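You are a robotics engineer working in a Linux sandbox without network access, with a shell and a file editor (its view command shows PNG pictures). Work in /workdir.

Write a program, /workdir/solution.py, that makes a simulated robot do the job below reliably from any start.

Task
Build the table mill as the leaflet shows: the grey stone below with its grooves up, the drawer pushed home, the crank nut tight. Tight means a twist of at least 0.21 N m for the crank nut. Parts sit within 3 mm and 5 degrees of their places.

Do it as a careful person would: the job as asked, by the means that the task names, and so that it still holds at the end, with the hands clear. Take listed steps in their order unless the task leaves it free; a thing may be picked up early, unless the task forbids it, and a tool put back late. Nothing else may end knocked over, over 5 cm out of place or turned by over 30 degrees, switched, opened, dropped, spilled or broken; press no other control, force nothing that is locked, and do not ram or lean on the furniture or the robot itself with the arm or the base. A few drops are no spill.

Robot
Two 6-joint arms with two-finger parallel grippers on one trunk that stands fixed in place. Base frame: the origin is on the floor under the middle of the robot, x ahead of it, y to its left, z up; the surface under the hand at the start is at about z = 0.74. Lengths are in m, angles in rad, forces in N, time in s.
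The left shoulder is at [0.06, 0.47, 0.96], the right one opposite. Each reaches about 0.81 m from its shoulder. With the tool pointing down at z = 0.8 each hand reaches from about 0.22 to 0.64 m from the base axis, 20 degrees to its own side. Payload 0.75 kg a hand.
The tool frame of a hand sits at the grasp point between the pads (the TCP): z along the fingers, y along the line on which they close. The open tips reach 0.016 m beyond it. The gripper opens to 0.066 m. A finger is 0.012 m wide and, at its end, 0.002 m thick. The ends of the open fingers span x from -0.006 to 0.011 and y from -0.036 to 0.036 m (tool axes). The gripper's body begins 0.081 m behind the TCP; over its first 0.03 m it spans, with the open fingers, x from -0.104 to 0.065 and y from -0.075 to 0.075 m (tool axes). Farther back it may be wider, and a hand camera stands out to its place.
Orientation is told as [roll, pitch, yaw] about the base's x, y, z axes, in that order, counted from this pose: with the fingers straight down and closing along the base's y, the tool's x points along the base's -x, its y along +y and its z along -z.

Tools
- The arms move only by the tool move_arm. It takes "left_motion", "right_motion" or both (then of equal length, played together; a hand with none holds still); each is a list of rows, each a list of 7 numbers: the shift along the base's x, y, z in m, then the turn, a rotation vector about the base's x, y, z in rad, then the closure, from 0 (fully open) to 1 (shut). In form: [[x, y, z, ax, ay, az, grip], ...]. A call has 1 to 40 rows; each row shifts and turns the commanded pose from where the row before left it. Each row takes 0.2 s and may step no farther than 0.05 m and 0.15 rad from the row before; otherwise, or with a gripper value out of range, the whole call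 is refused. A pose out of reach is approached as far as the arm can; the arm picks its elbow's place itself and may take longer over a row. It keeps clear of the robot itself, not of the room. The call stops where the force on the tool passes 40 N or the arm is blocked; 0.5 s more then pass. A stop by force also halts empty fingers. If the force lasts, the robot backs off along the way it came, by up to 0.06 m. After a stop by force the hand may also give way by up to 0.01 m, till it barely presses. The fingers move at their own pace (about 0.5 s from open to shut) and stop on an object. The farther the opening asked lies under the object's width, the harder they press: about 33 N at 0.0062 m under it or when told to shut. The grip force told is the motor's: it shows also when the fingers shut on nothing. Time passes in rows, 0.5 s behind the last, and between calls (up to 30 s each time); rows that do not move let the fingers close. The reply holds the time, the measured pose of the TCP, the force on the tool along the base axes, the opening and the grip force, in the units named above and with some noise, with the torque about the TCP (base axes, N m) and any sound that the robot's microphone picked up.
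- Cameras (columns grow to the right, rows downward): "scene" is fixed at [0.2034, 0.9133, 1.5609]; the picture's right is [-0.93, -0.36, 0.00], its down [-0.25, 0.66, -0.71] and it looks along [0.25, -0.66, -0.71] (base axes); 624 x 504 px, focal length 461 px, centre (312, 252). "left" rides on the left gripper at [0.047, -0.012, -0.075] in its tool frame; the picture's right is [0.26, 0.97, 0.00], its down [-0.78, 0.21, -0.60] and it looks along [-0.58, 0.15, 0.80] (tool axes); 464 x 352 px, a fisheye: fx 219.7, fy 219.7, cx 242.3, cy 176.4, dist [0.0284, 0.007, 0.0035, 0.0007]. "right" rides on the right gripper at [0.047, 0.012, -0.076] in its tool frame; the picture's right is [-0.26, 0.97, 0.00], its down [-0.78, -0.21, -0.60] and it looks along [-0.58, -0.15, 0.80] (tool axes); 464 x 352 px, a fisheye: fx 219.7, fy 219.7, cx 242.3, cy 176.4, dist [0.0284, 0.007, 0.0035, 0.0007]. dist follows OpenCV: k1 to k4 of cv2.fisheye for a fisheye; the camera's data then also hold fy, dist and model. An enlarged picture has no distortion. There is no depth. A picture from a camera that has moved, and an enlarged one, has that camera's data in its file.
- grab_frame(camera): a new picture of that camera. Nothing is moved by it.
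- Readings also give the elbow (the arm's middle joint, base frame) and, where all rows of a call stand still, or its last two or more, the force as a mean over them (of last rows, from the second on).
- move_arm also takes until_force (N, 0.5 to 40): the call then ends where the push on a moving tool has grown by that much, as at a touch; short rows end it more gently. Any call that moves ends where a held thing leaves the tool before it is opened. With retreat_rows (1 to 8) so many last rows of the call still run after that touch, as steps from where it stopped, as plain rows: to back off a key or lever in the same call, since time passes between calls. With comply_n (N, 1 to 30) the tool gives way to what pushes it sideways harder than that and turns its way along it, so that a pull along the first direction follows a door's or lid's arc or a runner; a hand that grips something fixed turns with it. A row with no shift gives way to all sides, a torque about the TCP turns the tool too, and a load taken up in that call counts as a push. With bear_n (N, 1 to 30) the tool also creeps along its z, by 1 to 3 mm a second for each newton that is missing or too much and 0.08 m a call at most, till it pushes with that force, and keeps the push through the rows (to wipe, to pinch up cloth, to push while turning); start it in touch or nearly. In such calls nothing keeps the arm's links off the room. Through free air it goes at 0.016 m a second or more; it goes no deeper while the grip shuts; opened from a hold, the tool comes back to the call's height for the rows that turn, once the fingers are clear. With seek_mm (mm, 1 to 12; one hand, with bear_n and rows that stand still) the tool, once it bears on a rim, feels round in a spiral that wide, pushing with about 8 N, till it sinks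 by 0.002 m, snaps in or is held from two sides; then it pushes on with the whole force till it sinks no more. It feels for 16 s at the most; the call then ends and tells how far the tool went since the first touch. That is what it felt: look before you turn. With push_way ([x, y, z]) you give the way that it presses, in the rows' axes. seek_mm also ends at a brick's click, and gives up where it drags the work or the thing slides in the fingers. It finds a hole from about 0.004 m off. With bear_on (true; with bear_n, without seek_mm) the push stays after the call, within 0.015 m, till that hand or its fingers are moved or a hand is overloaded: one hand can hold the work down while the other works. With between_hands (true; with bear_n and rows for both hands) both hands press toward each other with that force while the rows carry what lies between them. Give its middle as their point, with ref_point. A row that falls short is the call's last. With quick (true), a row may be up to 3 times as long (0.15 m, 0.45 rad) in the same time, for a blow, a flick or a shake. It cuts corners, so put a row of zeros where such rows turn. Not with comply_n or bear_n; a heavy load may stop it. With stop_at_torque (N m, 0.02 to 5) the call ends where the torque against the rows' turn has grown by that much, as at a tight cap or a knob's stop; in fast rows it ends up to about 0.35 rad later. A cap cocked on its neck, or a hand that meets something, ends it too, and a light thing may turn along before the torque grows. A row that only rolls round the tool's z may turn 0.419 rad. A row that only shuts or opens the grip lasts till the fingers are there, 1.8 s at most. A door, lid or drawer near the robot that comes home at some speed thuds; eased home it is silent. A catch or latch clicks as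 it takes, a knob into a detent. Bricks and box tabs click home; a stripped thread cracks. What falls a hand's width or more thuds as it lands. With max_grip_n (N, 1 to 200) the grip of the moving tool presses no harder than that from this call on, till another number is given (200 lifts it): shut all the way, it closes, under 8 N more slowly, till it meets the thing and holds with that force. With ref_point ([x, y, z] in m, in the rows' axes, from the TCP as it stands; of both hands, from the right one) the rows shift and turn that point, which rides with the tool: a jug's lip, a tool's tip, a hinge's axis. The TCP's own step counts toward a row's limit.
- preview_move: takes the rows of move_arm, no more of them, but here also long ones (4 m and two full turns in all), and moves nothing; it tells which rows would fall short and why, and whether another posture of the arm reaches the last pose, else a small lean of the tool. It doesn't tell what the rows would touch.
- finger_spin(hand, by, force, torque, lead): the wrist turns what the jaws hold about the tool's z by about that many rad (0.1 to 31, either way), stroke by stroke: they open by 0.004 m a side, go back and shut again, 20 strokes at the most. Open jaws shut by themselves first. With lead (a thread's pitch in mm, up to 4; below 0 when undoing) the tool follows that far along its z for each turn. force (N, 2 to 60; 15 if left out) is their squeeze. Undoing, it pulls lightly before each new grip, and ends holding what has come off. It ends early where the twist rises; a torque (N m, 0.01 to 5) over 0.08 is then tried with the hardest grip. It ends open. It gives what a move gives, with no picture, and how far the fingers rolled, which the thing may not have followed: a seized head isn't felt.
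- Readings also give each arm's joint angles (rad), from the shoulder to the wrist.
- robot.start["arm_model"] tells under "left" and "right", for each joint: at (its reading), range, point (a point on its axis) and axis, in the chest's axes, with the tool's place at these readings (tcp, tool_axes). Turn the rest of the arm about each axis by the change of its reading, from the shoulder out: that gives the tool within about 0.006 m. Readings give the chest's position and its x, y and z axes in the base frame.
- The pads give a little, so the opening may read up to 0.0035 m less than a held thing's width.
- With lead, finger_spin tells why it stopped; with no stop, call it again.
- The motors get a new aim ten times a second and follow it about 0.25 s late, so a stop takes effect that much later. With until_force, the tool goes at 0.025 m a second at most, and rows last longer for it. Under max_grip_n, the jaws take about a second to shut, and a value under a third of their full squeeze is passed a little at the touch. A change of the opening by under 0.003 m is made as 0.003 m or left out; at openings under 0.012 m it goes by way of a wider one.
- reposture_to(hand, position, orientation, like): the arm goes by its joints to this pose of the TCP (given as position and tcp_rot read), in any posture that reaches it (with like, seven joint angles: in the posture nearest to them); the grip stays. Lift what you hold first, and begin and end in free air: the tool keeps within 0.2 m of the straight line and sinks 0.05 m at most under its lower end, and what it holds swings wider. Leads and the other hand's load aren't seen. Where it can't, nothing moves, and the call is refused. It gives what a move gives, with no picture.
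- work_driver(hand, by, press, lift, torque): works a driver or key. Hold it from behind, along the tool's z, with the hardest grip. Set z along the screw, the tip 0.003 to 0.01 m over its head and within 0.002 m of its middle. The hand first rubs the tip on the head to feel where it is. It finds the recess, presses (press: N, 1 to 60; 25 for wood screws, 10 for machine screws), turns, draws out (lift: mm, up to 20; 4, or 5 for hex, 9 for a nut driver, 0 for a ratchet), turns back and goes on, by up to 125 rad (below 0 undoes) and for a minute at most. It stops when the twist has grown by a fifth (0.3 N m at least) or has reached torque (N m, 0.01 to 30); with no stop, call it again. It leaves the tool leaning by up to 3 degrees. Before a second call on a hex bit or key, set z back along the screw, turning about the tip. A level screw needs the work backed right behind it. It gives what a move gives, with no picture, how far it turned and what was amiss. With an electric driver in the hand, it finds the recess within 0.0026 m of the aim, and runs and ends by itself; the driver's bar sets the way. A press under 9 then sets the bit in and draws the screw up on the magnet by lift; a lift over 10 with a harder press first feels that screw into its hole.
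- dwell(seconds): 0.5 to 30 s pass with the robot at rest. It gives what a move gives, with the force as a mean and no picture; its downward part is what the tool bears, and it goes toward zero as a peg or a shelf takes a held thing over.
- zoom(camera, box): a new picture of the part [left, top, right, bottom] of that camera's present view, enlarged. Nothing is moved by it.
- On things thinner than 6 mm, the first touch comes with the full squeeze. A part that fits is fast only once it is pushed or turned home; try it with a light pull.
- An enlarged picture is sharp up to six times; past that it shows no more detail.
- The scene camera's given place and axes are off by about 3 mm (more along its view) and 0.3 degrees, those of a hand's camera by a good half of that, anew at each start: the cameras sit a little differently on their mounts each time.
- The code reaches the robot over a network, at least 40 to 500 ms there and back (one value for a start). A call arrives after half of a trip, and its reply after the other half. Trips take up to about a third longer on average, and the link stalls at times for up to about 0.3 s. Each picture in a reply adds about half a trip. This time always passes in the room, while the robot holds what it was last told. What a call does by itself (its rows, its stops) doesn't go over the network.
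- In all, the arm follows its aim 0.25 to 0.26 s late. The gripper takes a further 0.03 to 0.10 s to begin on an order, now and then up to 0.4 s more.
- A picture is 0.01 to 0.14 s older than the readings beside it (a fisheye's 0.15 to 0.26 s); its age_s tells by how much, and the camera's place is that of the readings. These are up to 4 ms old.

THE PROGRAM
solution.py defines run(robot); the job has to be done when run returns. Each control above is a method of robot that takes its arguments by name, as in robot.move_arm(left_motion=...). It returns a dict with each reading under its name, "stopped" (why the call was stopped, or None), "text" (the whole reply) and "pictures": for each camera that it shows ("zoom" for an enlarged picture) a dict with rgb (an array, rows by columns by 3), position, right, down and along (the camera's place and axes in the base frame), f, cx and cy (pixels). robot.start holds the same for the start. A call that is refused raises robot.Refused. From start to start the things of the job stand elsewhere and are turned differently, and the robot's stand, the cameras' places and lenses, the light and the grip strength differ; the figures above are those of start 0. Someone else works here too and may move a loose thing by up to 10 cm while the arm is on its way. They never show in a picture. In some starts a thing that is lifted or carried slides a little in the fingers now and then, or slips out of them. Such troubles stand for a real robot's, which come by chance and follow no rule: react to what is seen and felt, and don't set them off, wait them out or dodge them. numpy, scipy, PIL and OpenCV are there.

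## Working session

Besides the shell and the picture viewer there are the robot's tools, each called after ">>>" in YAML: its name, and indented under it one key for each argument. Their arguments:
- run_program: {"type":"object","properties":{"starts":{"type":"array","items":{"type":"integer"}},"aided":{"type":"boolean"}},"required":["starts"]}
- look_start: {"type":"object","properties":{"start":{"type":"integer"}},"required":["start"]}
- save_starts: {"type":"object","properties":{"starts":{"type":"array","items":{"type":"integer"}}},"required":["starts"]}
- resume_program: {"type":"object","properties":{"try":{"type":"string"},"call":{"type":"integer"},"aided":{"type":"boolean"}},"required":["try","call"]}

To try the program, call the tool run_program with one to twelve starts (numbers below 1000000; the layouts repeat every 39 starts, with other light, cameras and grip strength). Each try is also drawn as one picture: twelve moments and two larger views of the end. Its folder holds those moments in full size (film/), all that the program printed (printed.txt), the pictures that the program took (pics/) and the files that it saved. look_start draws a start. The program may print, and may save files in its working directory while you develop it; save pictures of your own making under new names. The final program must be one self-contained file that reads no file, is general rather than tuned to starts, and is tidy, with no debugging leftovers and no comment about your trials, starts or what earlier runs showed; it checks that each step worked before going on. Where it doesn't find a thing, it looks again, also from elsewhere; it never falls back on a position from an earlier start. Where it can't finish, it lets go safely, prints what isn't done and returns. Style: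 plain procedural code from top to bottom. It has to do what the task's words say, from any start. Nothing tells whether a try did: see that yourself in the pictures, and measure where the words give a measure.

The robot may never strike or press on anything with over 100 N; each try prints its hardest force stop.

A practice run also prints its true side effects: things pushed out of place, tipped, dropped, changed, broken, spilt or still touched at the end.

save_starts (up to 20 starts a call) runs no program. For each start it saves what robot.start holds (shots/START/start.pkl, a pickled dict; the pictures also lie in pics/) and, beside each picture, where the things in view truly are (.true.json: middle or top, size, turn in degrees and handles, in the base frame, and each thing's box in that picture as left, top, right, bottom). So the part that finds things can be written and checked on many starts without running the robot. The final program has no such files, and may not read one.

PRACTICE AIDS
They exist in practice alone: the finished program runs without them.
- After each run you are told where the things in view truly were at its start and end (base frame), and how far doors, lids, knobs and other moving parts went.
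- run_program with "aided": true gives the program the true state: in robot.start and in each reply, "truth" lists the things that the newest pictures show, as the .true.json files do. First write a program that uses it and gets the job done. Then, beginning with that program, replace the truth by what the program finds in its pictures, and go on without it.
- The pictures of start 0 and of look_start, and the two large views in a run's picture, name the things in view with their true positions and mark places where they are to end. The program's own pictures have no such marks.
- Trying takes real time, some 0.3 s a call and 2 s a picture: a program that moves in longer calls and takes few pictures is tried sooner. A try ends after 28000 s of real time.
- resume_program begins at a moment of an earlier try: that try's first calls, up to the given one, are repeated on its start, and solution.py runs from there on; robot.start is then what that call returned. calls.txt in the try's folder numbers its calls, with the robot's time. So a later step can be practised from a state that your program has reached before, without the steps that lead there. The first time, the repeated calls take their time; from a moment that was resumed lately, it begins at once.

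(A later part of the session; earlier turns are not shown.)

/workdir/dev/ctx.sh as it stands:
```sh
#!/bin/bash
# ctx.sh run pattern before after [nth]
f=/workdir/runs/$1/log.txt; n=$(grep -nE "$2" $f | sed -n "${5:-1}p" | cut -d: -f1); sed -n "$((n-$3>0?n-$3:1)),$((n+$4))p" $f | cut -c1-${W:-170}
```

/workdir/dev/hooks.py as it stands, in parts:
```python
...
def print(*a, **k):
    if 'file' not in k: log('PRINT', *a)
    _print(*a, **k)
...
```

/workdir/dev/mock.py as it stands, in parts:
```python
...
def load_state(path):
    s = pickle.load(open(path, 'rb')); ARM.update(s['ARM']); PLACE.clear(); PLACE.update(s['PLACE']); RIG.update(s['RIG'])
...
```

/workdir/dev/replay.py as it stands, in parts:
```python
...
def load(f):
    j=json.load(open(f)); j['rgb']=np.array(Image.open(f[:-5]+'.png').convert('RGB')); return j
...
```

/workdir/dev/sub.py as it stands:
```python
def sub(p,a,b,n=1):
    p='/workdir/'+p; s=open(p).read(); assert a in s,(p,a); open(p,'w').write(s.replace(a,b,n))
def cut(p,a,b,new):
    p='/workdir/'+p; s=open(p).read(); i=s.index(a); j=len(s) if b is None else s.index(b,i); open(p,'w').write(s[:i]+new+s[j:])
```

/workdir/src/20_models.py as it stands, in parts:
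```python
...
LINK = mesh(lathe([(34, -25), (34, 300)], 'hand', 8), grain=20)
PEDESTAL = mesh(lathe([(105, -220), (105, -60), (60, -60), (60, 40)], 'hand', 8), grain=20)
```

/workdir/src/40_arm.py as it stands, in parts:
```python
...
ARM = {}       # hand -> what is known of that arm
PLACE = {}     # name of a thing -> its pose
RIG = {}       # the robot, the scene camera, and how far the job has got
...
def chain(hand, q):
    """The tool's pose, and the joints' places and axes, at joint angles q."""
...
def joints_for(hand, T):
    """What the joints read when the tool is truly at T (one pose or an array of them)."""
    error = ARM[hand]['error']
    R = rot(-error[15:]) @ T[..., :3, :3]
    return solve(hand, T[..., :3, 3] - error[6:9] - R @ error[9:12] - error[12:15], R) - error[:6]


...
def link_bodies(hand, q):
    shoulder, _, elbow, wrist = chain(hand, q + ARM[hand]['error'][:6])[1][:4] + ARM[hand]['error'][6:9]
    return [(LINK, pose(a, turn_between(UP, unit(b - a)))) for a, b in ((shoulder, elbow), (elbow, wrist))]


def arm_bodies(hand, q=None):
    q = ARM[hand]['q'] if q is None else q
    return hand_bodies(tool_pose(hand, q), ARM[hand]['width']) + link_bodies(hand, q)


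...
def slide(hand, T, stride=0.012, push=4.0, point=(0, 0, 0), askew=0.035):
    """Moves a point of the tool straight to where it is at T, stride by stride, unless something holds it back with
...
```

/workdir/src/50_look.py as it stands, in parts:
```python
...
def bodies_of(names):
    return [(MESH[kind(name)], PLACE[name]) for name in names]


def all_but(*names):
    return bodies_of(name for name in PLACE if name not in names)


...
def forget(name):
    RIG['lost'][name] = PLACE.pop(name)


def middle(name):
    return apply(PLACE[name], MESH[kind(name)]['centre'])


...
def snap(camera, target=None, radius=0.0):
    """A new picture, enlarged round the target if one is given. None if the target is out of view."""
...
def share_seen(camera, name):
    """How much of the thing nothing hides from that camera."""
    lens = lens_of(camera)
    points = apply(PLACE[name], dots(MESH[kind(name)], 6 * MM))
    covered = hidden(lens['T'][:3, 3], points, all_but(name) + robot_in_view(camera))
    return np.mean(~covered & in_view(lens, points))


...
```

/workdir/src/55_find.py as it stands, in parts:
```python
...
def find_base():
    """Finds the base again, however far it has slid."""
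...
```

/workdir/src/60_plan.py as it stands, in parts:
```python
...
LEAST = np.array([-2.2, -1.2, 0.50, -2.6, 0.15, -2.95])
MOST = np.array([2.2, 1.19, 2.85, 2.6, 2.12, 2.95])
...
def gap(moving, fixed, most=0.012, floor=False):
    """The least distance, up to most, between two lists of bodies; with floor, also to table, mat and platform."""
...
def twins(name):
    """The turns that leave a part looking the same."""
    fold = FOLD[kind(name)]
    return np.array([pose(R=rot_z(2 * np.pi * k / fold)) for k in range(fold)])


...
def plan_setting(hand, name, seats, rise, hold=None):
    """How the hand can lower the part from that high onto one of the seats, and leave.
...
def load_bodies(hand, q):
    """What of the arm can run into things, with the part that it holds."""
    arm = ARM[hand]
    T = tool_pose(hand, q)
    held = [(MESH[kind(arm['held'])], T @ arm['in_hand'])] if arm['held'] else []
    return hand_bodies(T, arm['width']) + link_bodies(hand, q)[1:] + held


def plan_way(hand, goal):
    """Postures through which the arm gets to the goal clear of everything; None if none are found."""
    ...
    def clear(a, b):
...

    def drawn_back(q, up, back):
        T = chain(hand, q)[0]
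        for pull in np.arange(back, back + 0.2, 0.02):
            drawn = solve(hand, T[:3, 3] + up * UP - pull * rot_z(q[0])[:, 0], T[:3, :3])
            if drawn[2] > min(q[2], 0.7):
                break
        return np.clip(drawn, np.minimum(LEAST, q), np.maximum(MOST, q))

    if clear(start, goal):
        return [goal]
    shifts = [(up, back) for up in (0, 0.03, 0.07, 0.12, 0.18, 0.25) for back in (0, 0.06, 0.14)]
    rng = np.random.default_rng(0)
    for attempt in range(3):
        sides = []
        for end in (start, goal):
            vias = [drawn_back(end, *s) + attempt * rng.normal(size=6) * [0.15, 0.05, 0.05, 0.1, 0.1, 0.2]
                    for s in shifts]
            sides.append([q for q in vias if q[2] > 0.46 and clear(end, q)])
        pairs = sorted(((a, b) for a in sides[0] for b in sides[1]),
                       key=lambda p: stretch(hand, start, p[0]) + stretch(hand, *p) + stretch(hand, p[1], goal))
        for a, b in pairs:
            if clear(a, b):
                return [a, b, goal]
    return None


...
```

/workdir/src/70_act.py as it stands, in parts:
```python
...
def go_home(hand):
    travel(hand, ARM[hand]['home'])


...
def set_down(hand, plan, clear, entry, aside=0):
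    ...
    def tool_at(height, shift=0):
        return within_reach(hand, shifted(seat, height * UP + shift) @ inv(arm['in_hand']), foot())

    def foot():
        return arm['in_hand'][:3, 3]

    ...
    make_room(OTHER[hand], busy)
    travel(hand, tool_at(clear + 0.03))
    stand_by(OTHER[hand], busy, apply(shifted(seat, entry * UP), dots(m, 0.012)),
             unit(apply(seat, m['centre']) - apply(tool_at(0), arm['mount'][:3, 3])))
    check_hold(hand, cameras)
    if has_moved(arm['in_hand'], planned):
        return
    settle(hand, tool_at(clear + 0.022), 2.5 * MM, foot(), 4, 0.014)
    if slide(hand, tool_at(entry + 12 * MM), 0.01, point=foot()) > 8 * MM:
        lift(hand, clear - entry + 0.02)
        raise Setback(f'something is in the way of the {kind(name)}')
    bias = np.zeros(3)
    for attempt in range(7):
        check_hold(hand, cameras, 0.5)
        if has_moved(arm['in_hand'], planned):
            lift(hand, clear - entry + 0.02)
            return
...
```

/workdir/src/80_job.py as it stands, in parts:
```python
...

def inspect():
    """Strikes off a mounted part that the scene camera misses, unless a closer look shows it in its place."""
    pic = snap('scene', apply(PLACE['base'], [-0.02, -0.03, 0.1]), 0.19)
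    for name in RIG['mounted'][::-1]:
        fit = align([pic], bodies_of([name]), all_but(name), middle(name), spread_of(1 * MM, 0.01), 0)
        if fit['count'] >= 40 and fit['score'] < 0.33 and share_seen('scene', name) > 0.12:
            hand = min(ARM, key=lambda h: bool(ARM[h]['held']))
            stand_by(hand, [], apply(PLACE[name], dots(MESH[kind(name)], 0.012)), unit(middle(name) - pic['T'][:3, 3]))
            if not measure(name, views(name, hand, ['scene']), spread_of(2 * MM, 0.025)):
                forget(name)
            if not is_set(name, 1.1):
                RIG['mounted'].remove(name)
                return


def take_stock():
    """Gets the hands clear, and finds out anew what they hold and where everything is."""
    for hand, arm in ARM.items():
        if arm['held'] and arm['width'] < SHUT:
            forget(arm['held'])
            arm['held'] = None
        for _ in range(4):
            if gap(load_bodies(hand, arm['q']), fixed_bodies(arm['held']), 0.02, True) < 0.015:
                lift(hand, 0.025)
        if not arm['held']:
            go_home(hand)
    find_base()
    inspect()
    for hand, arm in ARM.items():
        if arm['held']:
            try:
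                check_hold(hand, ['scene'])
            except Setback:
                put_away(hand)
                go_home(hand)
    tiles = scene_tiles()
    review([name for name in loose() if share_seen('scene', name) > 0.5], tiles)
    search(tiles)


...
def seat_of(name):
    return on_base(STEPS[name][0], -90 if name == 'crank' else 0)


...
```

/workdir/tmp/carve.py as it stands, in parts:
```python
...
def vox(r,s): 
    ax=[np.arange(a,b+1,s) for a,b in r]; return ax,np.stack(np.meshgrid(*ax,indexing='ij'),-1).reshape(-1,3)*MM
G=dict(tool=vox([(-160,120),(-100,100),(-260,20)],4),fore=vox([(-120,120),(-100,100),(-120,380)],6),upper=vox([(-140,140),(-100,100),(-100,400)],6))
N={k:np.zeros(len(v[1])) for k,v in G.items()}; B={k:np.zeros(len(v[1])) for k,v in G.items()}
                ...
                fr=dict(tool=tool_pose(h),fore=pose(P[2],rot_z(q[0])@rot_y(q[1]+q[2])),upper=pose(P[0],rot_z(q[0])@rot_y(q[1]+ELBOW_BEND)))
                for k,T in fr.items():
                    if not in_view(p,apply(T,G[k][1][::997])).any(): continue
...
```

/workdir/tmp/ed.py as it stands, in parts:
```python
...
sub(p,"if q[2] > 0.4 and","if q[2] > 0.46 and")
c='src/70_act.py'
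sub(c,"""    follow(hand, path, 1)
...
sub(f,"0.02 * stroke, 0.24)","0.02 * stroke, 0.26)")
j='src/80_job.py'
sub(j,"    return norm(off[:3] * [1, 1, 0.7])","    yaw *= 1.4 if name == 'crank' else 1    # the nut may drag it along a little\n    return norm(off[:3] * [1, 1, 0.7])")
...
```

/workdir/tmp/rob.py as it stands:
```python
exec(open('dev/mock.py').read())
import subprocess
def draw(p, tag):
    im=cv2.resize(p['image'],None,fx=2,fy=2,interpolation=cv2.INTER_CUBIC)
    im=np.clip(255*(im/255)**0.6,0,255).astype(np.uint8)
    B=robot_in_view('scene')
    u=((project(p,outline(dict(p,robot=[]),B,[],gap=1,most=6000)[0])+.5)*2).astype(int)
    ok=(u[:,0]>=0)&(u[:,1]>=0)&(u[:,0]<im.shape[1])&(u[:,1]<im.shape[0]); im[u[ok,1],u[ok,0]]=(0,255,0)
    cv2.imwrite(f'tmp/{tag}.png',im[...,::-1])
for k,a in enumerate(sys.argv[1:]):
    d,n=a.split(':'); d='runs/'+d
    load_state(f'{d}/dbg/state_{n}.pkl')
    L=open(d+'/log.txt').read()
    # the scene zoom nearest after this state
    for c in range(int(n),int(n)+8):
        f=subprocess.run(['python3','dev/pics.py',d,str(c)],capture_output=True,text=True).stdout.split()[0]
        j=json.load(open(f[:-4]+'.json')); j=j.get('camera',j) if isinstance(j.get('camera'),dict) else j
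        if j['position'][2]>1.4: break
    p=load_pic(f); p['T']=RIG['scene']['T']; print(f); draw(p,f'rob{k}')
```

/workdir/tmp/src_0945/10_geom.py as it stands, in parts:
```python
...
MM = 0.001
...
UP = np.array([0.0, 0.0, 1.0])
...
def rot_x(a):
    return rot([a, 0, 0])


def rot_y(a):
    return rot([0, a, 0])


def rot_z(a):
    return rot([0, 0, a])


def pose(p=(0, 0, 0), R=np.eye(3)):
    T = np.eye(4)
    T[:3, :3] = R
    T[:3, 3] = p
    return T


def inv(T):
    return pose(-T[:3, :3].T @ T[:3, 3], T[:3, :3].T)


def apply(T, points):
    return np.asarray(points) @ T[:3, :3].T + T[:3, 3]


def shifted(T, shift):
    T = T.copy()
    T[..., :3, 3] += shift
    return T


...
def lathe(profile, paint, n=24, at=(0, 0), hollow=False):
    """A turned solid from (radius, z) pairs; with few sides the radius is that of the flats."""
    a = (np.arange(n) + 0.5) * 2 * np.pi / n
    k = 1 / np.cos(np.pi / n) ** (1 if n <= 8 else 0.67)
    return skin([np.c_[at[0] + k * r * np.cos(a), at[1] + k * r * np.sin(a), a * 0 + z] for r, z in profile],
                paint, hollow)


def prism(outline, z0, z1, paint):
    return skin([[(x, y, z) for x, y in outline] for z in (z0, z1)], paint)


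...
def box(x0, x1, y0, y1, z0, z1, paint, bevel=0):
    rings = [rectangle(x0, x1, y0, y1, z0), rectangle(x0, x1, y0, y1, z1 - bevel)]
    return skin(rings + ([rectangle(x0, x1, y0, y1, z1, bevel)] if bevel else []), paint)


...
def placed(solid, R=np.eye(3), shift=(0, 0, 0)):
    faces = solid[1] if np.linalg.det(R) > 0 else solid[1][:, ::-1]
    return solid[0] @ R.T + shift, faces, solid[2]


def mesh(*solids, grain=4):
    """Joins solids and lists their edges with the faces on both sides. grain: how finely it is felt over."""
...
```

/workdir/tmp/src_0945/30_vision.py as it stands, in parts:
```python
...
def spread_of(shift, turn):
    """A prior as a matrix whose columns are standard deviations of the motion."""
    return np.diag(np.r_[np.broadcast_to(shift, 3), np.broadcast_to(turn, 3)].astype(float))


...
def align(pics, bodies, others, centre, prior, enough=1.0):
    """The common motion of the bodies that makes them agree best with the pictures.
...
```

View /workdir/tmp/a.png

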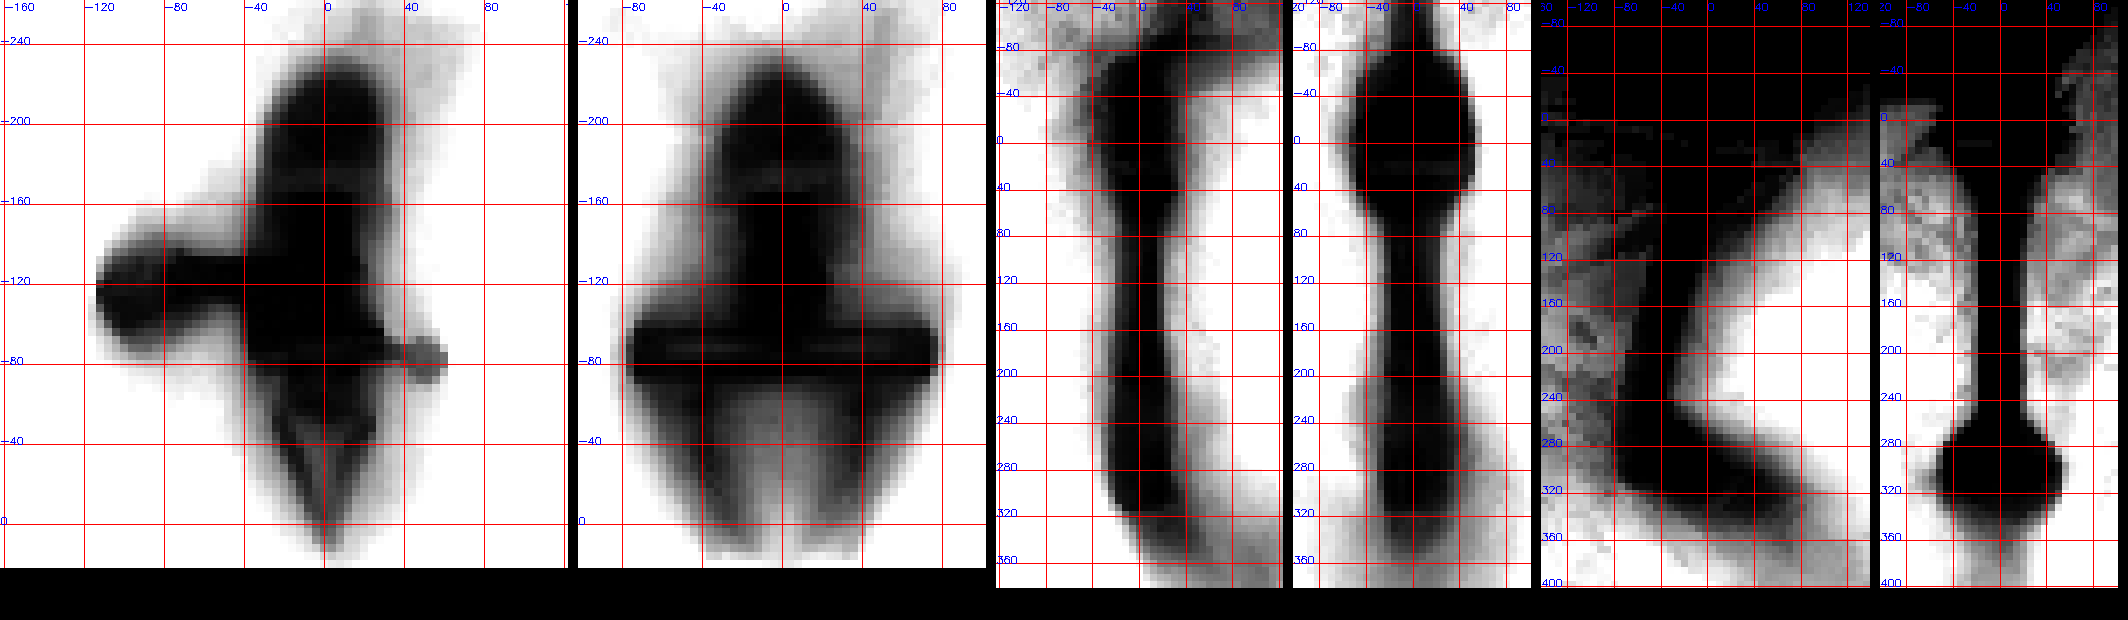

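```bash
cd /workdir && export OMP_NUM_THREADS=1 OPENBLAS_NUM_THREADS=1 && python3 - <<'E'
s=open('tmp/carve.py').read()
a=s.index("G=dict("); b=s.index("\n",a)
s=s[:a]+"G=dict(tool=vox([(-130,80),(-90,90),(-240,-40)],3))"+s[b:]
a=s.index("                for k,T in fr.items():")
s=s[:a]+"                fr=dict(tool=fr['tool'])\n"+s[a:]
a=s.index("ims=[]")
s=s[:a]+'''
ax,P=G['tool']; occ=(B['tool']/np.maximum(N['tool'],1)).reshape([len(a) for a in ax]); pickle.dump((ax,occ),open('tmp/occ.pkl','wb'))
'''
open('tmp/carve2.py','w').write(s)
E
time python3 tmp/carve2.py; cat > tmp/sl.py <<'E'
import pickle,numpy as np,cv2
from PIL import Image
ax,occ=pickle.load(open('tmp/occ.pkl','rb'))
ims=[]
def show(im,a,b,t):
    s=6; im=np.clip(im*900,0,255).astype(np.uint8).T; im=cv2.cvtColor(cv2.resize(im,None,fx=s,fy=s,interpolation=cv2.INTER_NEAREST),cv2.COLOR_GRAY2RGB)
    for v in range(-400,401,20):
        x=int(((v-a[0])/3+.5)*s); y=int(((v-b[0])/3+.5)*s)
        cv2.line(im,(x,0),(x,999),(255,0,0)); cv2.line(im,(0,y),(999,y),(255,0,0)); cv2.putText(im,str(v),(x,10),0,.33,(0,0,255)); cv2.putText(im,str(v),(0,y),0,.35,(0,0,255))
    cv2.putText(im,t,(60,40),0,.6,(0,150,0),2); ims.append(im)
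i=lambda k,v:int(np.abs(ax[k]-v).argmin())
for y in (0,15,45,66): show((occ[:,i(1,y)]+occ[:,i(1,-y)])/2,ax[0],ax[2],f'y={y}')
for z in (-75,-90,-114,-135): show(occ[:,:,i(2,z)],ax[0],ax[1],f'z={z}')
h=max(i.shape[0] for i in ims); w=max(i.shape[1] for i in ims)+6
out=np.zeros((2*h,4*w,3),np.uint8)
for k,m in enumerate(ims): out[k//4*h:k//4*h+m.shape[0],k%4*w:k%4*w+m.shape[1]]=m
Image.fromarray(out).save('tmp/a.png')
E
python3 tmp/sl.py
```

```text
1027
real	0m51.918s
user	0m46.098s
sys	0m5.791s
```

View /workdir/tmp/a.png

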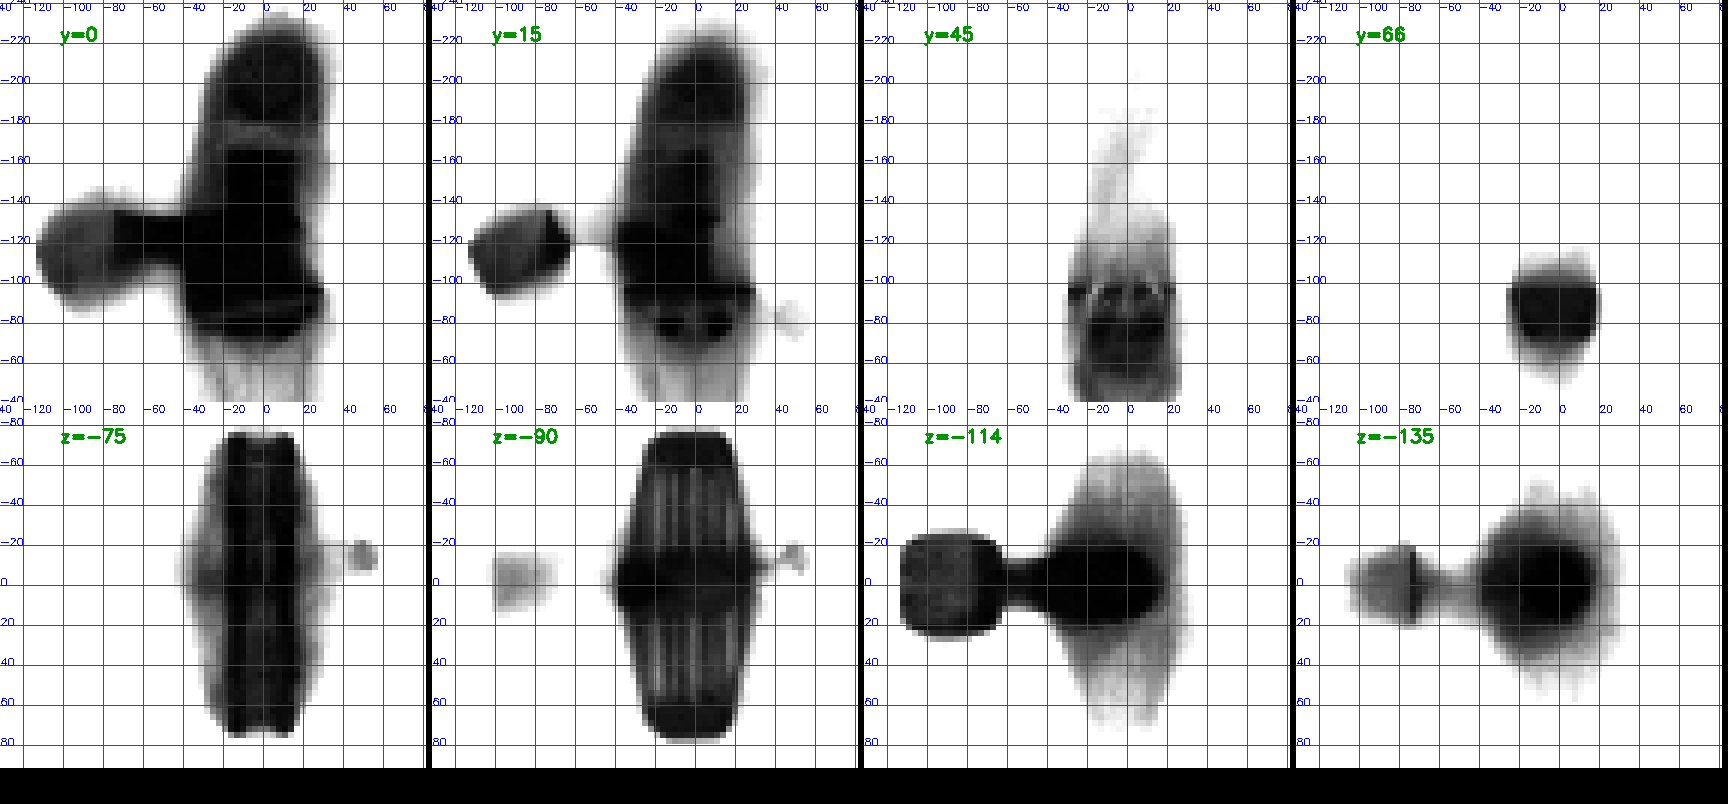

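```bash
cd /workdir && cp -r src tmp/src_1330 && cat dev/sub.py && grep -n "LINK\|link_bodies\|PALM" src/*.py && cat tmp/t2.py
```

```text
def sub(p,a,b,n=1):
    p='/workdir/'+p; s=open(p).read(); assert a in s,(p,a); open(p,'w').write(s.replace(a,b,n))
def cut(p,a,b,new):
    p='/workdir/'+p; s=open(p).read(); i=s.index(a); j=len(s) if b is None else s.index(b,i); open(p,'w').write(s[:i]+new+s[j:])
src/20_models.py:129:PALM = mesh(box(-24, 22, -76, 76, -112, -81, 'hand'), box(-28, 28, -25, 25, -215, -112, 'hand'),
src/20_models.py:132:LINK = mesh(lathe([(34, -25), (34, 300)], 'hand', 8), grain=20)
src/40_arm.py:80:    return fingers + [(PALM, T)] + [(CAMERA_MOUNT, T)] * camera
src/40_arm.py:83:def link_bodies(hand, q):
src/40_arm.py:85:    return [(LINK, pose(a, turn_between(UP, unit(b - a)))) for a, b in ((shoulder, elbow), (elbow, wrist))]
src/40_arm.py:90:    return hand_bodies(tool_pose(hand, q), ARM[hand]['width']) + link_bodies(hand, q)
src/60_plan.py:151:    fore = link_bodies(hand, joints_for(hand, T))[1:]
src/60_plan.py:269:        first = hand_bodies(tools[t], opening) + link_bodies(giver, joints_for(giver, tools[t]))[1:]
src/60_plan.py:270:        second = hand_bodies(T, g['opening'][i]) + link_bodies(taker, joints_for(taker, T))[1:]
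src/60_plan.py:394:    return hand_bodies(T, arm['width']) + link_bodies(hand, q)[1:] + held
src/60_plan.py:440:    return [body for T in poses for body in hand_bodies(T, width) + link_bodies(hand, joints_for(hand, T))]
exec(open('dev/mock.py').read())
def tl(T): return round(np.degrees(np.arccos(-T[2,2])))
only=[a for a in sys.argv[1:] if not a.isdigit()]
for s in [int(a) for a in sys.argv[1:] if a.isdigit()]:
    load_start(s); PLACE.update(true_places(s)); out=[]
    for name,(_,rise,_) in STEPS.items():
        if name not in PLACE: continue
        seat=seat_of(name); seats=seat@twins(name); t=time.time(); rise=rise*MM+.02
        if not only or kind(name) in only:
            cost,tk=plan_fetching(name,seats,rise); txt=f'{name}:{cost:.1f}'
            if tk:
                h=tk['hand']; txt+=f" {h[0]}{tl(PLACE[name]@tk['G'])}"; hold=inv(tk['G']),tk['width']
                c,p=plan_setting(h,name,seats,rise,hold)
                if c>12:
                    c,p=plan_passing(h,name,finishing(name,seats,rise),hold)
                    if p and 'taking' in p: txt+=f" >H{tl(seat@p['taking']['G'])}"
                    elif p: txt+=f" >S{(p['seat'][:2,3]*1e3).round().astype(int)}"
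            out.append(txt+(f' ({time.time()-t:.0f}s)' if time.time()-t>4 else ''))
        PLACE[name]=seat if name!='drawer' else seat@pose([.069,0,0])
    if not only or 'strokes' in only:
        t=time.time()
        try:
            r=plan_strokes(); out.append(f"strokes {r[0][0]} tilt {tl(r[1])} az {np.degrees(heading(r[1][:3,2])):.0f} camz {r[1][2,0]:.2f} ({time.time()-t:.0f}s)")
        except Setback as e: out.append(str(e))
    print(s,' | '.join(out),flush=True)
```

```bash
cd /workdir && export OMP_NUM_THREADS=1 OPENBLAS_NUM_THREADS=1 && cat > dev/env2.py <<'E'
import glob,os
for _f in sorted(glob.glob(os.environ.get('SRC','/workdir/src')+'/*.py'))+['/workdir/dev/tools.py']: exec(compile(open(_f).read(),_f,'exec'))
E
python3 - <<'E'
exec(open('dev/sub.py').read())
cut('src/20_models.py',"PALM = mesh(","CAMERA_MOUNT",'''PALM = mesh(prism([(-24, -76), (20, -76), (28, 0), (20, 76), (-24, 76), (-38, 0)], -105, -74, 'hand'),
            box(-36, 28, -28, 28, -225, -105, 'hand'),
            placed(prism([(-117, -122), (-76, -145), (-36, -137), (-36, -110), (-104, -89)], -26, 26, 'hand'),
                   rot_x(np.pi / 2)), grain=10)
''')
sub('src/20_models.py',"LINK = mesh(lathe([(34, -25), (34, 300)], 'hand', 8), grain=20)\n",
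"""UPPER_LINK = mesh(box(-28, 28, -28, 28, 0, 250, 'hand'), box(-32, 100, -60, 60, 250, 340, 'hand'), grain=20)
FORE_LINK = mesh(box(-38, 38, -60, 60, -30, 65, 'hand'), box(-30, 32, -34, 34, 65, 322, 'hand'), grain=20)
""")
cut('src/40_arm.py',"def link_bodies","def arm_bodies",'''def link_bodies(hand, q):
    q = q + ARM[hand]['error'][:6]
    shoulder, elbow = chain(hand, q)[1][1:3] + ARM[hand]['error'][6:9]
    return [(UPPER_LINK, pose(shoulder, rot_z(q[0]) @ rot_y(q[1]))),
            (FORE_LINK, pose(elbow, rot_z(q[0]) @ rot_y(q[1] + q[2])))]


''')
# plan_way: keep the vias within the joints' range
sub('src/60_plan.py',"""    def drawn_back(q, up, back):""","""    def drawn_back(q, up, back, scatter):""")
sub('src/60_plan.py',"""        return np.clip(drawn, np.minimum(LEAST, q), np.maximum(MOST, q))
""","""        drawn = drawn + scatter * rng.normal(size=6) * [0.15, 0.05, 0.05, 0.1, 0.1, 0.2]
        return np.clip(drawn, np.minimum(LEAST, q), np.maximum(MOST, q))
""")
sub('src/60_plan.py',"""            vias = [drawn_back(end, *s) + attempt * rng.normal(size=6) * [0.15, 0.05, 0.05, 0.1, 0.1, 0.2]
                    for s in shifts]
            sides.append([q for q in vias if q[2] > 0.46 and clear(end, q)])""","""            vias = [drawn_back(end, *shift, attempt) for shift in shifts]
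            sides.append([q for q in vias if clear(end, q)])""")
sub('src/70_act.py',"if slide(hand, tool_at(entry + 12 * MM), 0.01, point=foot()) > 8 * MM:","if slide(hand, tool_at(entry + 12 * MM), 0.01, 10, foot()) > 8 * MM:")
cut('src/80_job.py',"def inspect():","def take_stock",'''def astray():
    """The mounted parts that the scene camera ought to see in their places, and doesn't."""
    pic = snap('scene', apply(PLACE['base'], [-0.02, -0.03, 0.1]), 0.19)
    fits = {name: align([pic], bodies_of([name]), all_but(name), middle(name), spread_of(1 * MM, 0.01), 0)
            for name in RIG['mounted']}
    return [name for name, fit in fits.items()
            if fit['count'] >= 60 and fit['score'] < 0.25 and share_seen('scene', name) > 0.2]


def inspect():
    """Strikes off the mounted parts that are not to be seen in their places even with both arms out of the way."""
    if astray():
        for hand in ARM:
            go_home(hand)
        find_base()
        for name in astray():
            RIG['mounted'].remove(name)
            forget(name)


''')
E
python3 tmp/rob.py 040_start73:878 040_start73:800 040_start73:355 040_start73:157 040_start73:720 040_start73:557 && python3 dev/mont.py 3 1900 tmp/rob?.png
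(SRC=/workdir/tmp/src_1330 python3 tmp/t2.py 0 4 9 11 23 26 27 > tmp/base_old.txt 2>&1 &) ; python3 tmp/t2.py 0 4 9 11 23 26 27 > tmp/base_new.txt 2>&1; sleep 5; cat tmp/base_old.txt; echo; cat tmp/base_new.txt
```

```text
runs/040_start73/pics/934_zoom.png
runs/040_start73/pics/855_zoom.png
runs/040_start73/pics/396_zoom.png
runs/040_start73/pics/186_zoom.png
runs/040_start73/pics/773_zoom.png
runs/040_start73/pics/605_zoom.png
0 drawer:1.0 l0 | bed:3.3 l0 | spindle:1.0 l15 | rynd:2.8 l15 | runner:1.4 l0 | case:1.0 l0 | damsel:0.7 l15 | leg1:2.8 l45 | leg2:5.7 l52 | leg3:6.8 r0 >S[ 350 -165] (6s) | leg4:2.1 r38 | frame:3.5 r15 >H30 | hopper:4.5 r38 >H38 | crank:4.4 l45 | lid:2.3 l38 | nut:2.9 r38 | strokes r tilt 29 az 68 camz -0.48 (1s)
4 drawer:0.7 l0 | bed:4.3 l23 | spindle:1.2 l23 | rynd:3.1 l15 | runner:2.1 l8 | case:2.1 l8 | damsel:0.9 l23 | leg1:4.1 r52 | leg2:9.9 r0 >S[ 350 -215] (8s) | leg3:6.5 r60 | leg4:1.4 r30 | frame:6.3 r23 >H38 | hopper:4.3 r30 >H52 | crank:17.5 l0 >S[344 270] (6s) | lid:5.0 l45 | nut:2.0 r30 | strokes r tilt 23 az 68 camz -0.39 (1s)
9 drawer:1.8 l23 | bed:3.1 l0 | spindle:1.0 l15 | rynd:1.9 l19 (4s) | runner:1.4 l0 | case:1.1 l0 | damsel:0.7 l15 | leg1:2.8 l45 | leg2:5.7 l52 | leg3:6.8 r0 >S[ 350 -165] (6s) | leg4:2.1 r38 | frame:5.0 r8 >H30 | hopper:4.2 r30 >H38 | crank:4.5 l45 | lid:2.3 l38 | nut:2.9 r38 | strokes r tilt 29 az 68 camz -0.48 (1s)
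11 drawer:5.3 r8 >S[ 390 -218] | bed:11.1 l30 | spindle:2.9 l45 | rynd:5.3 l45 | runner:10.3 l38 | case:9.9 l38 | damsel:2.7 l45 | leg1:3.0 r45 | leg2:7.9 r15 >S[507 -63] (8s) | leg3:2.6 r45 | leg4:0.8 r23 | frame:5.0 r8 >H38 | hopper:4.3 r52 | crank:6.3 r38 | lid:3.0 r52 | nut:1.5 r23 | strokes r tilt 20 az 72 camz -0.34 (2s)
23 drawer:0.7 l8 | bed:3.2 l0 | spindle:1.0 l15 | rynd:2.7 l8 | runner:1.4 l0 | case:1.0 l0 | damsel:0.7 l15 | leg1:2.8 l45 | leg2:5.7 l52 | leg3:6.8 r0 >S[ 350 -165] (6s) | leg4:2.1 r38 | frame:6.8 r0 >H30 | hopper:9.2 r51 >H23 | crank:12.1 l8 >S[345 325] (7s) | lid:2.3 l38 | nut:2.9 r38 | strokes r tilt 29 az 68 camz -0.48 (1s)
26 drawer:2.7 l30 | bed:5.0 l23 | spindle:1.7 l30 | rynd:3.8 l30 | runner:4.2 l23 | case:3.8 l23 | damsel:1.5 l38 | leg1:11.3 r60 (8s) | leg2:14.3 r0 >S[ 400 -215] (8s) | leg3:14.0 r75 (5s) | leg4:1.8 r38 | frame:3.5 r8 >H38 | hopper:4.4 r30 >H52 | crank:10.1 l30 >H38 (6s) | lid:6.2 r8 >S[ 415 -115] | nut:2.9 r38 | strokes r tilt 29 az 68 camz -0.48 (0s)
27 drawer:3.6 l38 | bed:5.2 l23 | spindle:1.7 l30 | rynd:3.8 l30 | runner:4.3 l23 | case:3.8 l23 | damsel:1.2 l30 | leg1:11.3 r60 (9s) | leg2:14.4 r0 >S[ 400 -215] (9s) | leg3:14.0 r75 (5s) | leg4:1.8 r38 | frame:3.9 r0 >H30 | hopper:4.7 r30 >H52 | crank:8.3 l30 >S[ 380 -124] | lid:6.4 r8 >S[ 415 -115] | nut:2.9 r38 | strokes r tilt 29 az 68 camz -0.48 (0s)

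0 drawer:1.0 l0 | bed:3.3 l0 | spindle:1.0 l15 | rynd:2.8 l15 | runner:1.4 l0 | case:1.0 l0 | damsel:0.7 l15 | leg1:2.8 l45 | leg2:5.7 l52 | leg3:6.8 r0 >S[ 350 -165] (7s) | leg4:2.1 r38 | frame:3.4 r15 >H30 | hopper:4.5 r38 >H38 | crank:4.4 l45 | lid:2.3 l38 | nut:2.9 r38 | strokes r tilt 29 az 72 camz -0.48 (1s)
4 drawer:0.7 l0 | bed:4.3 l23 | spindle:1.2 l23 | rynd:3.1 l15 | runner:2.1 l8 | case:2.1 l8 | damsel:0.9 l23 | leg1:4.1 r52 | leg2:9.9 r0 >S[ 350 -215] (8s) | leg3:6.5 r60 | leg4:1.4 r30 | frame:6.3 r23 >H38 | hopper:4.2 r30 >H38 | crank:17.5 l0 >S[344 270] (6s) | lid:5.1 l45 | nut:2.0 r30 | strokes r tilt 23 az 76 camz -0.39 (1s)
9 drawer:1.8 l23 | bed:3.1 l0 | spindle:1.0 l15 | rynd:1.9 l19 (4s) | runner:1.4 l0 | case:1.1 l0 | damsel:0.7 l15 | leg1:2.8 l45 | leg2:5.7 l52 | leg3:6.8 r0 >S[ 350 -165] (8s) | leg4:2.1 r38 | frame:5.0 r8 >H30 | hopper:4.1 r30 >H38 | crank:4.5 l45 | lid:2.3 l38 | nut:2.9 r38 | strokes r tilt 29 az 72 camz -0.48 (1s)
11 drawer:4.3 r8 | bed:11.1 l30 | spindle:2.9 l45 | rynd:5.3 l45 | runner:10.3 l38 | case:9.9 l38 | damsel:2.7 l45 | leg1:3.0 r45 | leg2:8.6 r15 >S[507 -63] (10s) | leg3:2.6 r45 | leg4:0.8 r23 | frame:5.0 r8 >H38 | hopper:4.3 r52 | crank:6.3 r38 | lid:3.0 r52 | nut:1.5 r23 | strokes r tilt 20 az 80 camz -0.34 (1s)
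23 drawer:0.7 l8 | bed:3.2 l0 | spindle:1.0 l15 | rynd:2.7 l8 | runner:1.4 l0 | case:1.0 l0 | damsel:0.7 l15 | leg1:2.8 l45 | leg2:5.7 l52 | leg3:6.8 r0 >S[ 350 -165] (7s) | leg4:2.1 r38 | frame:6.8 r0 >H30 | hopper:9.2 r51 >H23 | crank:11.9 l8 >H45 (5s) | lid:2.3 l38 | nut:2.9 r38 | strokes r tilt 29 az 72 camz -0.48 (1s)
26 drawer:2.7 l30 | bed:5.0 l23 | spindle:1.7 l30 | rynd:3.8 l30 | runner:4.2 l23 | case:3.8 l23 | damsel:1.5 l38 | leg1:11.3 r68 (8s) | leg2:14.3 r0 >S[ 400 -215] (8s) | leg3:14.0 r75 (6s) | leg4:1.8 r38 | frame:3.5 r8 >H30 | hopper:4.4 r30 >H52 | crank:10.0 l30 >H38 (6s) | lid:6.2 r8 >S[ 415 -115] | nut:2.9 r38 | strokes r tilt 32 az 68 camz -0.53 (0s)
27 drawer:3.6 l38 | bed:5.2 l23 | spindle:1.7 l30 | rynd:3.8 l30 | runner:4.3 l23 | case:3.8 l23 | damsel:1.2 l30 | leg1:11.3 r60 (9s) | leg2:14.4 r0 >S[ 400 -215] (10s) | leg3:14.0 r75 (6s) | leg4:1.8 r38 | frame:4.0 r0 >H30 | hopper:4.7 r30 >H52 | crank:8.3 l30 >S[ 380 -124] | lid:6.4 r8 >S[ 415 -115] | nut:2.9 r38 | strokes r tilt 32 az 68 camz -0.53 (0s)
```

View /workdir/tmp/a.png

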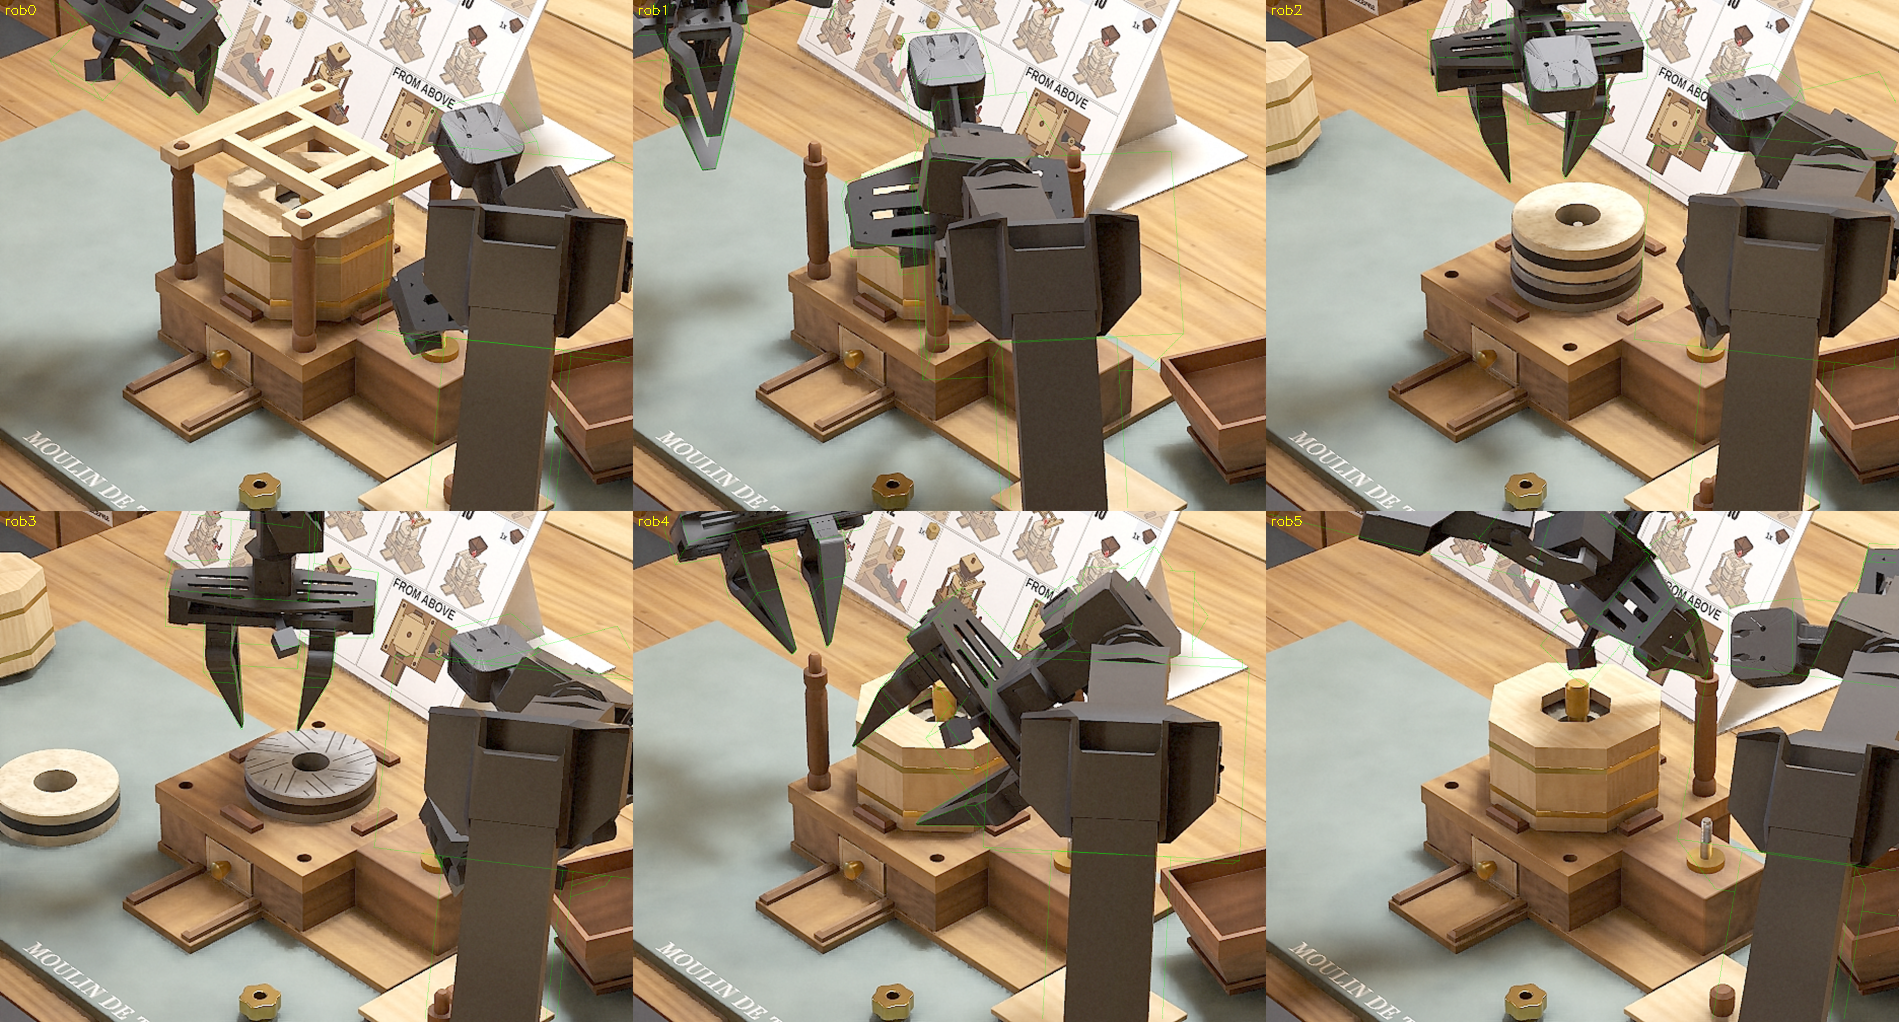

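```bash
cd /workdir && export OMP_NUM_THREADS=1 OPENBLAS_NUM_THREADS=1 && python3 - <<'E'
exec(open('dev/sub.py').read())
cut('src/20_models.py',"UPPER_LINK = ","PEDESTAL",
"""UPPER_LINK = mesh(box(-25, 25, -26, 26, 0, 255, 'hand'), box(-25, 85, -57, 57, 255, 325, 'hand'), grain=20)
FORE_LINK = mesh(box(-30, 32, -57, 57, -20, 55, 'hand'), box(-28, 30, -34, 34, 55, 322, 'hand'), grain=20)
""")
E
dev/ctx.sh 040_start48 'no clear way' 28 6; cat tmp/p58.py
```

```text
[1000 1570 279]   set_opening (1) left 14.9 -> 14.8
[1003 1574 279]   slide (3) left left -0.7 [-0.2 0.6 -0.8 -14.7 -13.7 -5] [3.9 -4.3 -3]
[1005 1577 279]   slide (2) left left -2.0 [0.5 0.8 -2.1 -23.2 -16.1 -11.4] [0.6 0.2 -4.1]
[1006 1577 279]   calibrate left True score 0.65/132 [-0.4 0.1 -0.2 0.5 -0.2 -0.9] r [-0.6 0.2 -0.5 0.4 -0.9 -0.6]
[1007 1577 280]   calibrate right True score 0.58/650 [0.2 0.1 0.4 -0.8 0.2 0.3] r [0.7 0.8 0.8 -3.6 -0.6 1.2]
[1008 1577 282]   measure hopper True score 0.62 l:0.66/300 r:0.44/218 s:0.72/300 moved [0.2 -0.6 0.3 -5.3 -1.3 -0.8]
[1008 1577 282]   OFF hopper [-0.1 0.1 0.3 -2.7 0.3] yaw -0.2 free
[1009 1577 282]  check_base 0.69/700 [0 -0.1 0.1]
[1010 1577 283] > mount crank
[1012 1577 283]  all_in_place (2) True
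[1012 1577 284]  plan_fetching (0) crank 4.3 left tilt 45 camz 0.7 w 15.0 at [51.1 -7.2 33.9]
[1012 1577 284]  > take crank 0.045
[1013 1594 284]   travel (1) left [-3.1 0 -6.3 15.7 -10.9 -12.4]
[1014 1594 284]   calibrate left True score 0.81/81 [-0.4 0.3 0.8 0.4 0.6 3.1] r [-0.4 0.2 0.7 0.4 0.5 2.9]
[1015 1594 286]   measure crank True score 0.59 l:0.54/87 s:0.61/300 moved [-0.1 0.1 -0.1 0 6.2 -1.3]
[1016 1598 286]   settle (1) left [-0.9 0.9 -0.7 4.5 -2.3 2.5]
[1018 1601 286]   slide (2) left left -0.4 [0.5 0.3 0.6 7.3 -5.6 11.7] [1.1 0 2.5]
[1019 1601 286]   calibrate left True score 0.78/67 [0.1 0.4 0.2 0.2 -0.8 1.8] r [-0.2 0.5 0.7 0.4 -0.4 3.5]
[1019 1601 287]   measure crank True score 0.56 l:0.56/115 moved [0 0.5 -0.3 -1.3 1.1 -8.6]
[1020 1603 287]   settle (1) left [1 0.7 2.7 4.8 -12.7 2.6]
[1022 1606 287]   slide (2) left left -0.4 [0.6 0.6 0.9 5.6 -20.2 2.7] [-6.8 -0.9 2.9]
[1022 1606 287]   settle (0) left [0.6 0.6 0.9 5.6 -20.2 2.7]
[1023 1607 287]   set_opening (1) left 0.0 -> 15.2
[1027 1613 287]   slide (4) left left -0.8 [0.1 -0.6 -0.8 -6.7 -6.3 -10.5] [4.9 -0.6 -6.2]
[1028 1613 287]   calibrate left True score 0.86/27 [-0.5 -0.1 0.4 -0.2 1.3 0.8] r [-0.5 0.1 0.7 0 1 2.2]
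[1029 1613 288]   measure crank True score 0.59 l:0.49/119 s:0.63/300 moved [1 -2.3 0.2 -2.2 1.2 11.4]
[1029 1613 288]  > set_down left 0.032 0.032 0
[1030 1621 288]   travel (1) right [2.5 1.8 -7.2 -45.7 -19.2 -27.1]
[1030 1621 290]   ! Setback there is no clear way for the left arm
[1030 1621 290]  ! Setback there is no clear way for the left arm
[1030 1621 290] PRINT Trying anew: there is no clear way for the left arm.
[1030 1621 290] > take_stock
[1031 1624 290]  travel (1) right [0.2 -1.1 3.2 7 3.4 -2.9]
[1032 1624 290]  check_base 0.71/700 [0.1 0 -0.2]
[1034 1624 290]  calibrate left True score 0.90/26 [-0.2 0.1 0.2 0.1 0.6 -0.1] r [-0.5 0.1 0.8 0.1 1.4 1.7]
exec(open('dev/mock.py').read())
load_state('runs/040_start58/dbg/state_1026.pkl')
J=[l.split() for l in open('runs/040_start58/joints.txt')]
mv=[int(l.split()[0]) for l in open('runs/040_start58/calls.txt') if l.strip().endswith('move_arm')]
k=[i for i,j in enumerate(J) if j[0]=='left' and j[1]=='crank']
for i in range(k[0]+2,k[0]+9): print(J[i][:2],np.array(J[i][2:8],float).round(2),np.array(J[i][8:14],float).round(2),np.array(J[i][20:26],float).round(1))
ARM['right']['q']=joints_for('right',ARM['right']['home'])
name='crank'; hand='left'; seat=seat_of(name); arm=ARM[hand]
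T=shifted(seat,.062*UP)@inv(arm['in_hand'])
vias=plan_way(hand,joints_for(hand,T)); print(arm['q'].round(2),[v.round(2) for v in vias])
at=arm['q']
for q in vias:
    n=int(stretch(hand,at,q)/.022)+3
    for s in np.linspace(0,1,n)[1:]:
        qq=at+(q-at)*s*s*(3-2*s); B=load_bodies(hand,qq)
        g=[gap([b],bodies_of(['hopper','frame']),.2) for b in B]
        print(qq.round(2),(tool_pose(hand,qq)[:3,3]*1e3).round(),round(min(g)*1e3),np.argmin(g))
    at=q; print()
```

```bash
cd /workdir && export OMP_NUM_THREADS=1 OPENBLAS_NUM_THREADS=1 && cat > tmp/p48.py <<'E'
exec(open('dev/mock.py').read())
load_state('runs/040_start48/dbg/state_1029.pkl')
ARM['right']['q']=joints_for('right',ARM['right']['home'])
name='crank'; hand='left'; seat=seat_of(name); arm=ARM[hand]
c,plan=plan_setting(hand,name,seat@twins(name),.052); print(c,plan)
T=shifted(seat,.062*UP)@inv(arm['in_hand']); goal=joints_for(hand,T)
print(arm['q'].round(2),goal.round(2))
def rep(q):
    B=load_bodies(hand,q); out=[]
    for n in PLACE:
        if n not in('mat',name):
            g=[gap([b],bodies_of([n]),.04) for b in B]
            if min(g)<.04: out.append((n,round(min(g)*1e3),int(np.argmin(g))))
    return out, round(gap(B,[],.04,True)*1e3)
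for h in (0,.02,.04,.052,.062,.08,.1,.14): print(h,rep(joints_for(hand,shifted(seat,h*UP)@inv(arm['in_hand']))))
print(rep(arm['q']))
t=time.time(); v=plan_way(hand,goal); print(v,time.time()-t)
E
python3 tmp/p48.py
```

```text
1.9872034486884855 {'seat': array([[-0.0039,  1.    ,  0.    ,  0.5215],
       [-1.    , -0.0039,  0.    ,  0.0074],
       [ 0.    ,  0.    ,  1.    ,  0.818 ],
       [ 0.    ,  0.    ,  0.    ,  1.    ]]), 'opening': np.float64(0.0262), 'away': array([-0.0166,  0.0044,  0.0416])}
[-0.08  0.55  1.8   0.85  1.11  0.95] [-0.94  0.9   0.83  0.57  0.89  2.17]
0 ([('base', -1, 7), ('leg4', 14, 4), ('frame', 12, 4), ('case', 31, 7)], 40)
0.02 ([('base', 0, 7), ('leg4', 18, 4), ('frame', 13, 4), ('case', 32, 7)], 40)
0.04 ([('base', 7, 7), ('leg4', 25, 4), ('frame', 18, 4), ('case', 31, 7)], 40)
0.052 ([('base', 19, 7), ('leg4', 31, 4), ('frame', 23, 4), ('case', 31, 7)], 40)
0.062 ([('base', 29, 7), ('leg4', 36, 4), ('frame', 25, 7), ('case', 32, 7)], 40)
0.08 ([('frame', 17, 7), ('case', 34, 7)], 40)
0.1 ([('frame', 17, 7)], 40)
0.14 ([('frame', 37, 7)], 40)
([('block', 30, 7)], 40)
None 1.2981693744659424
```

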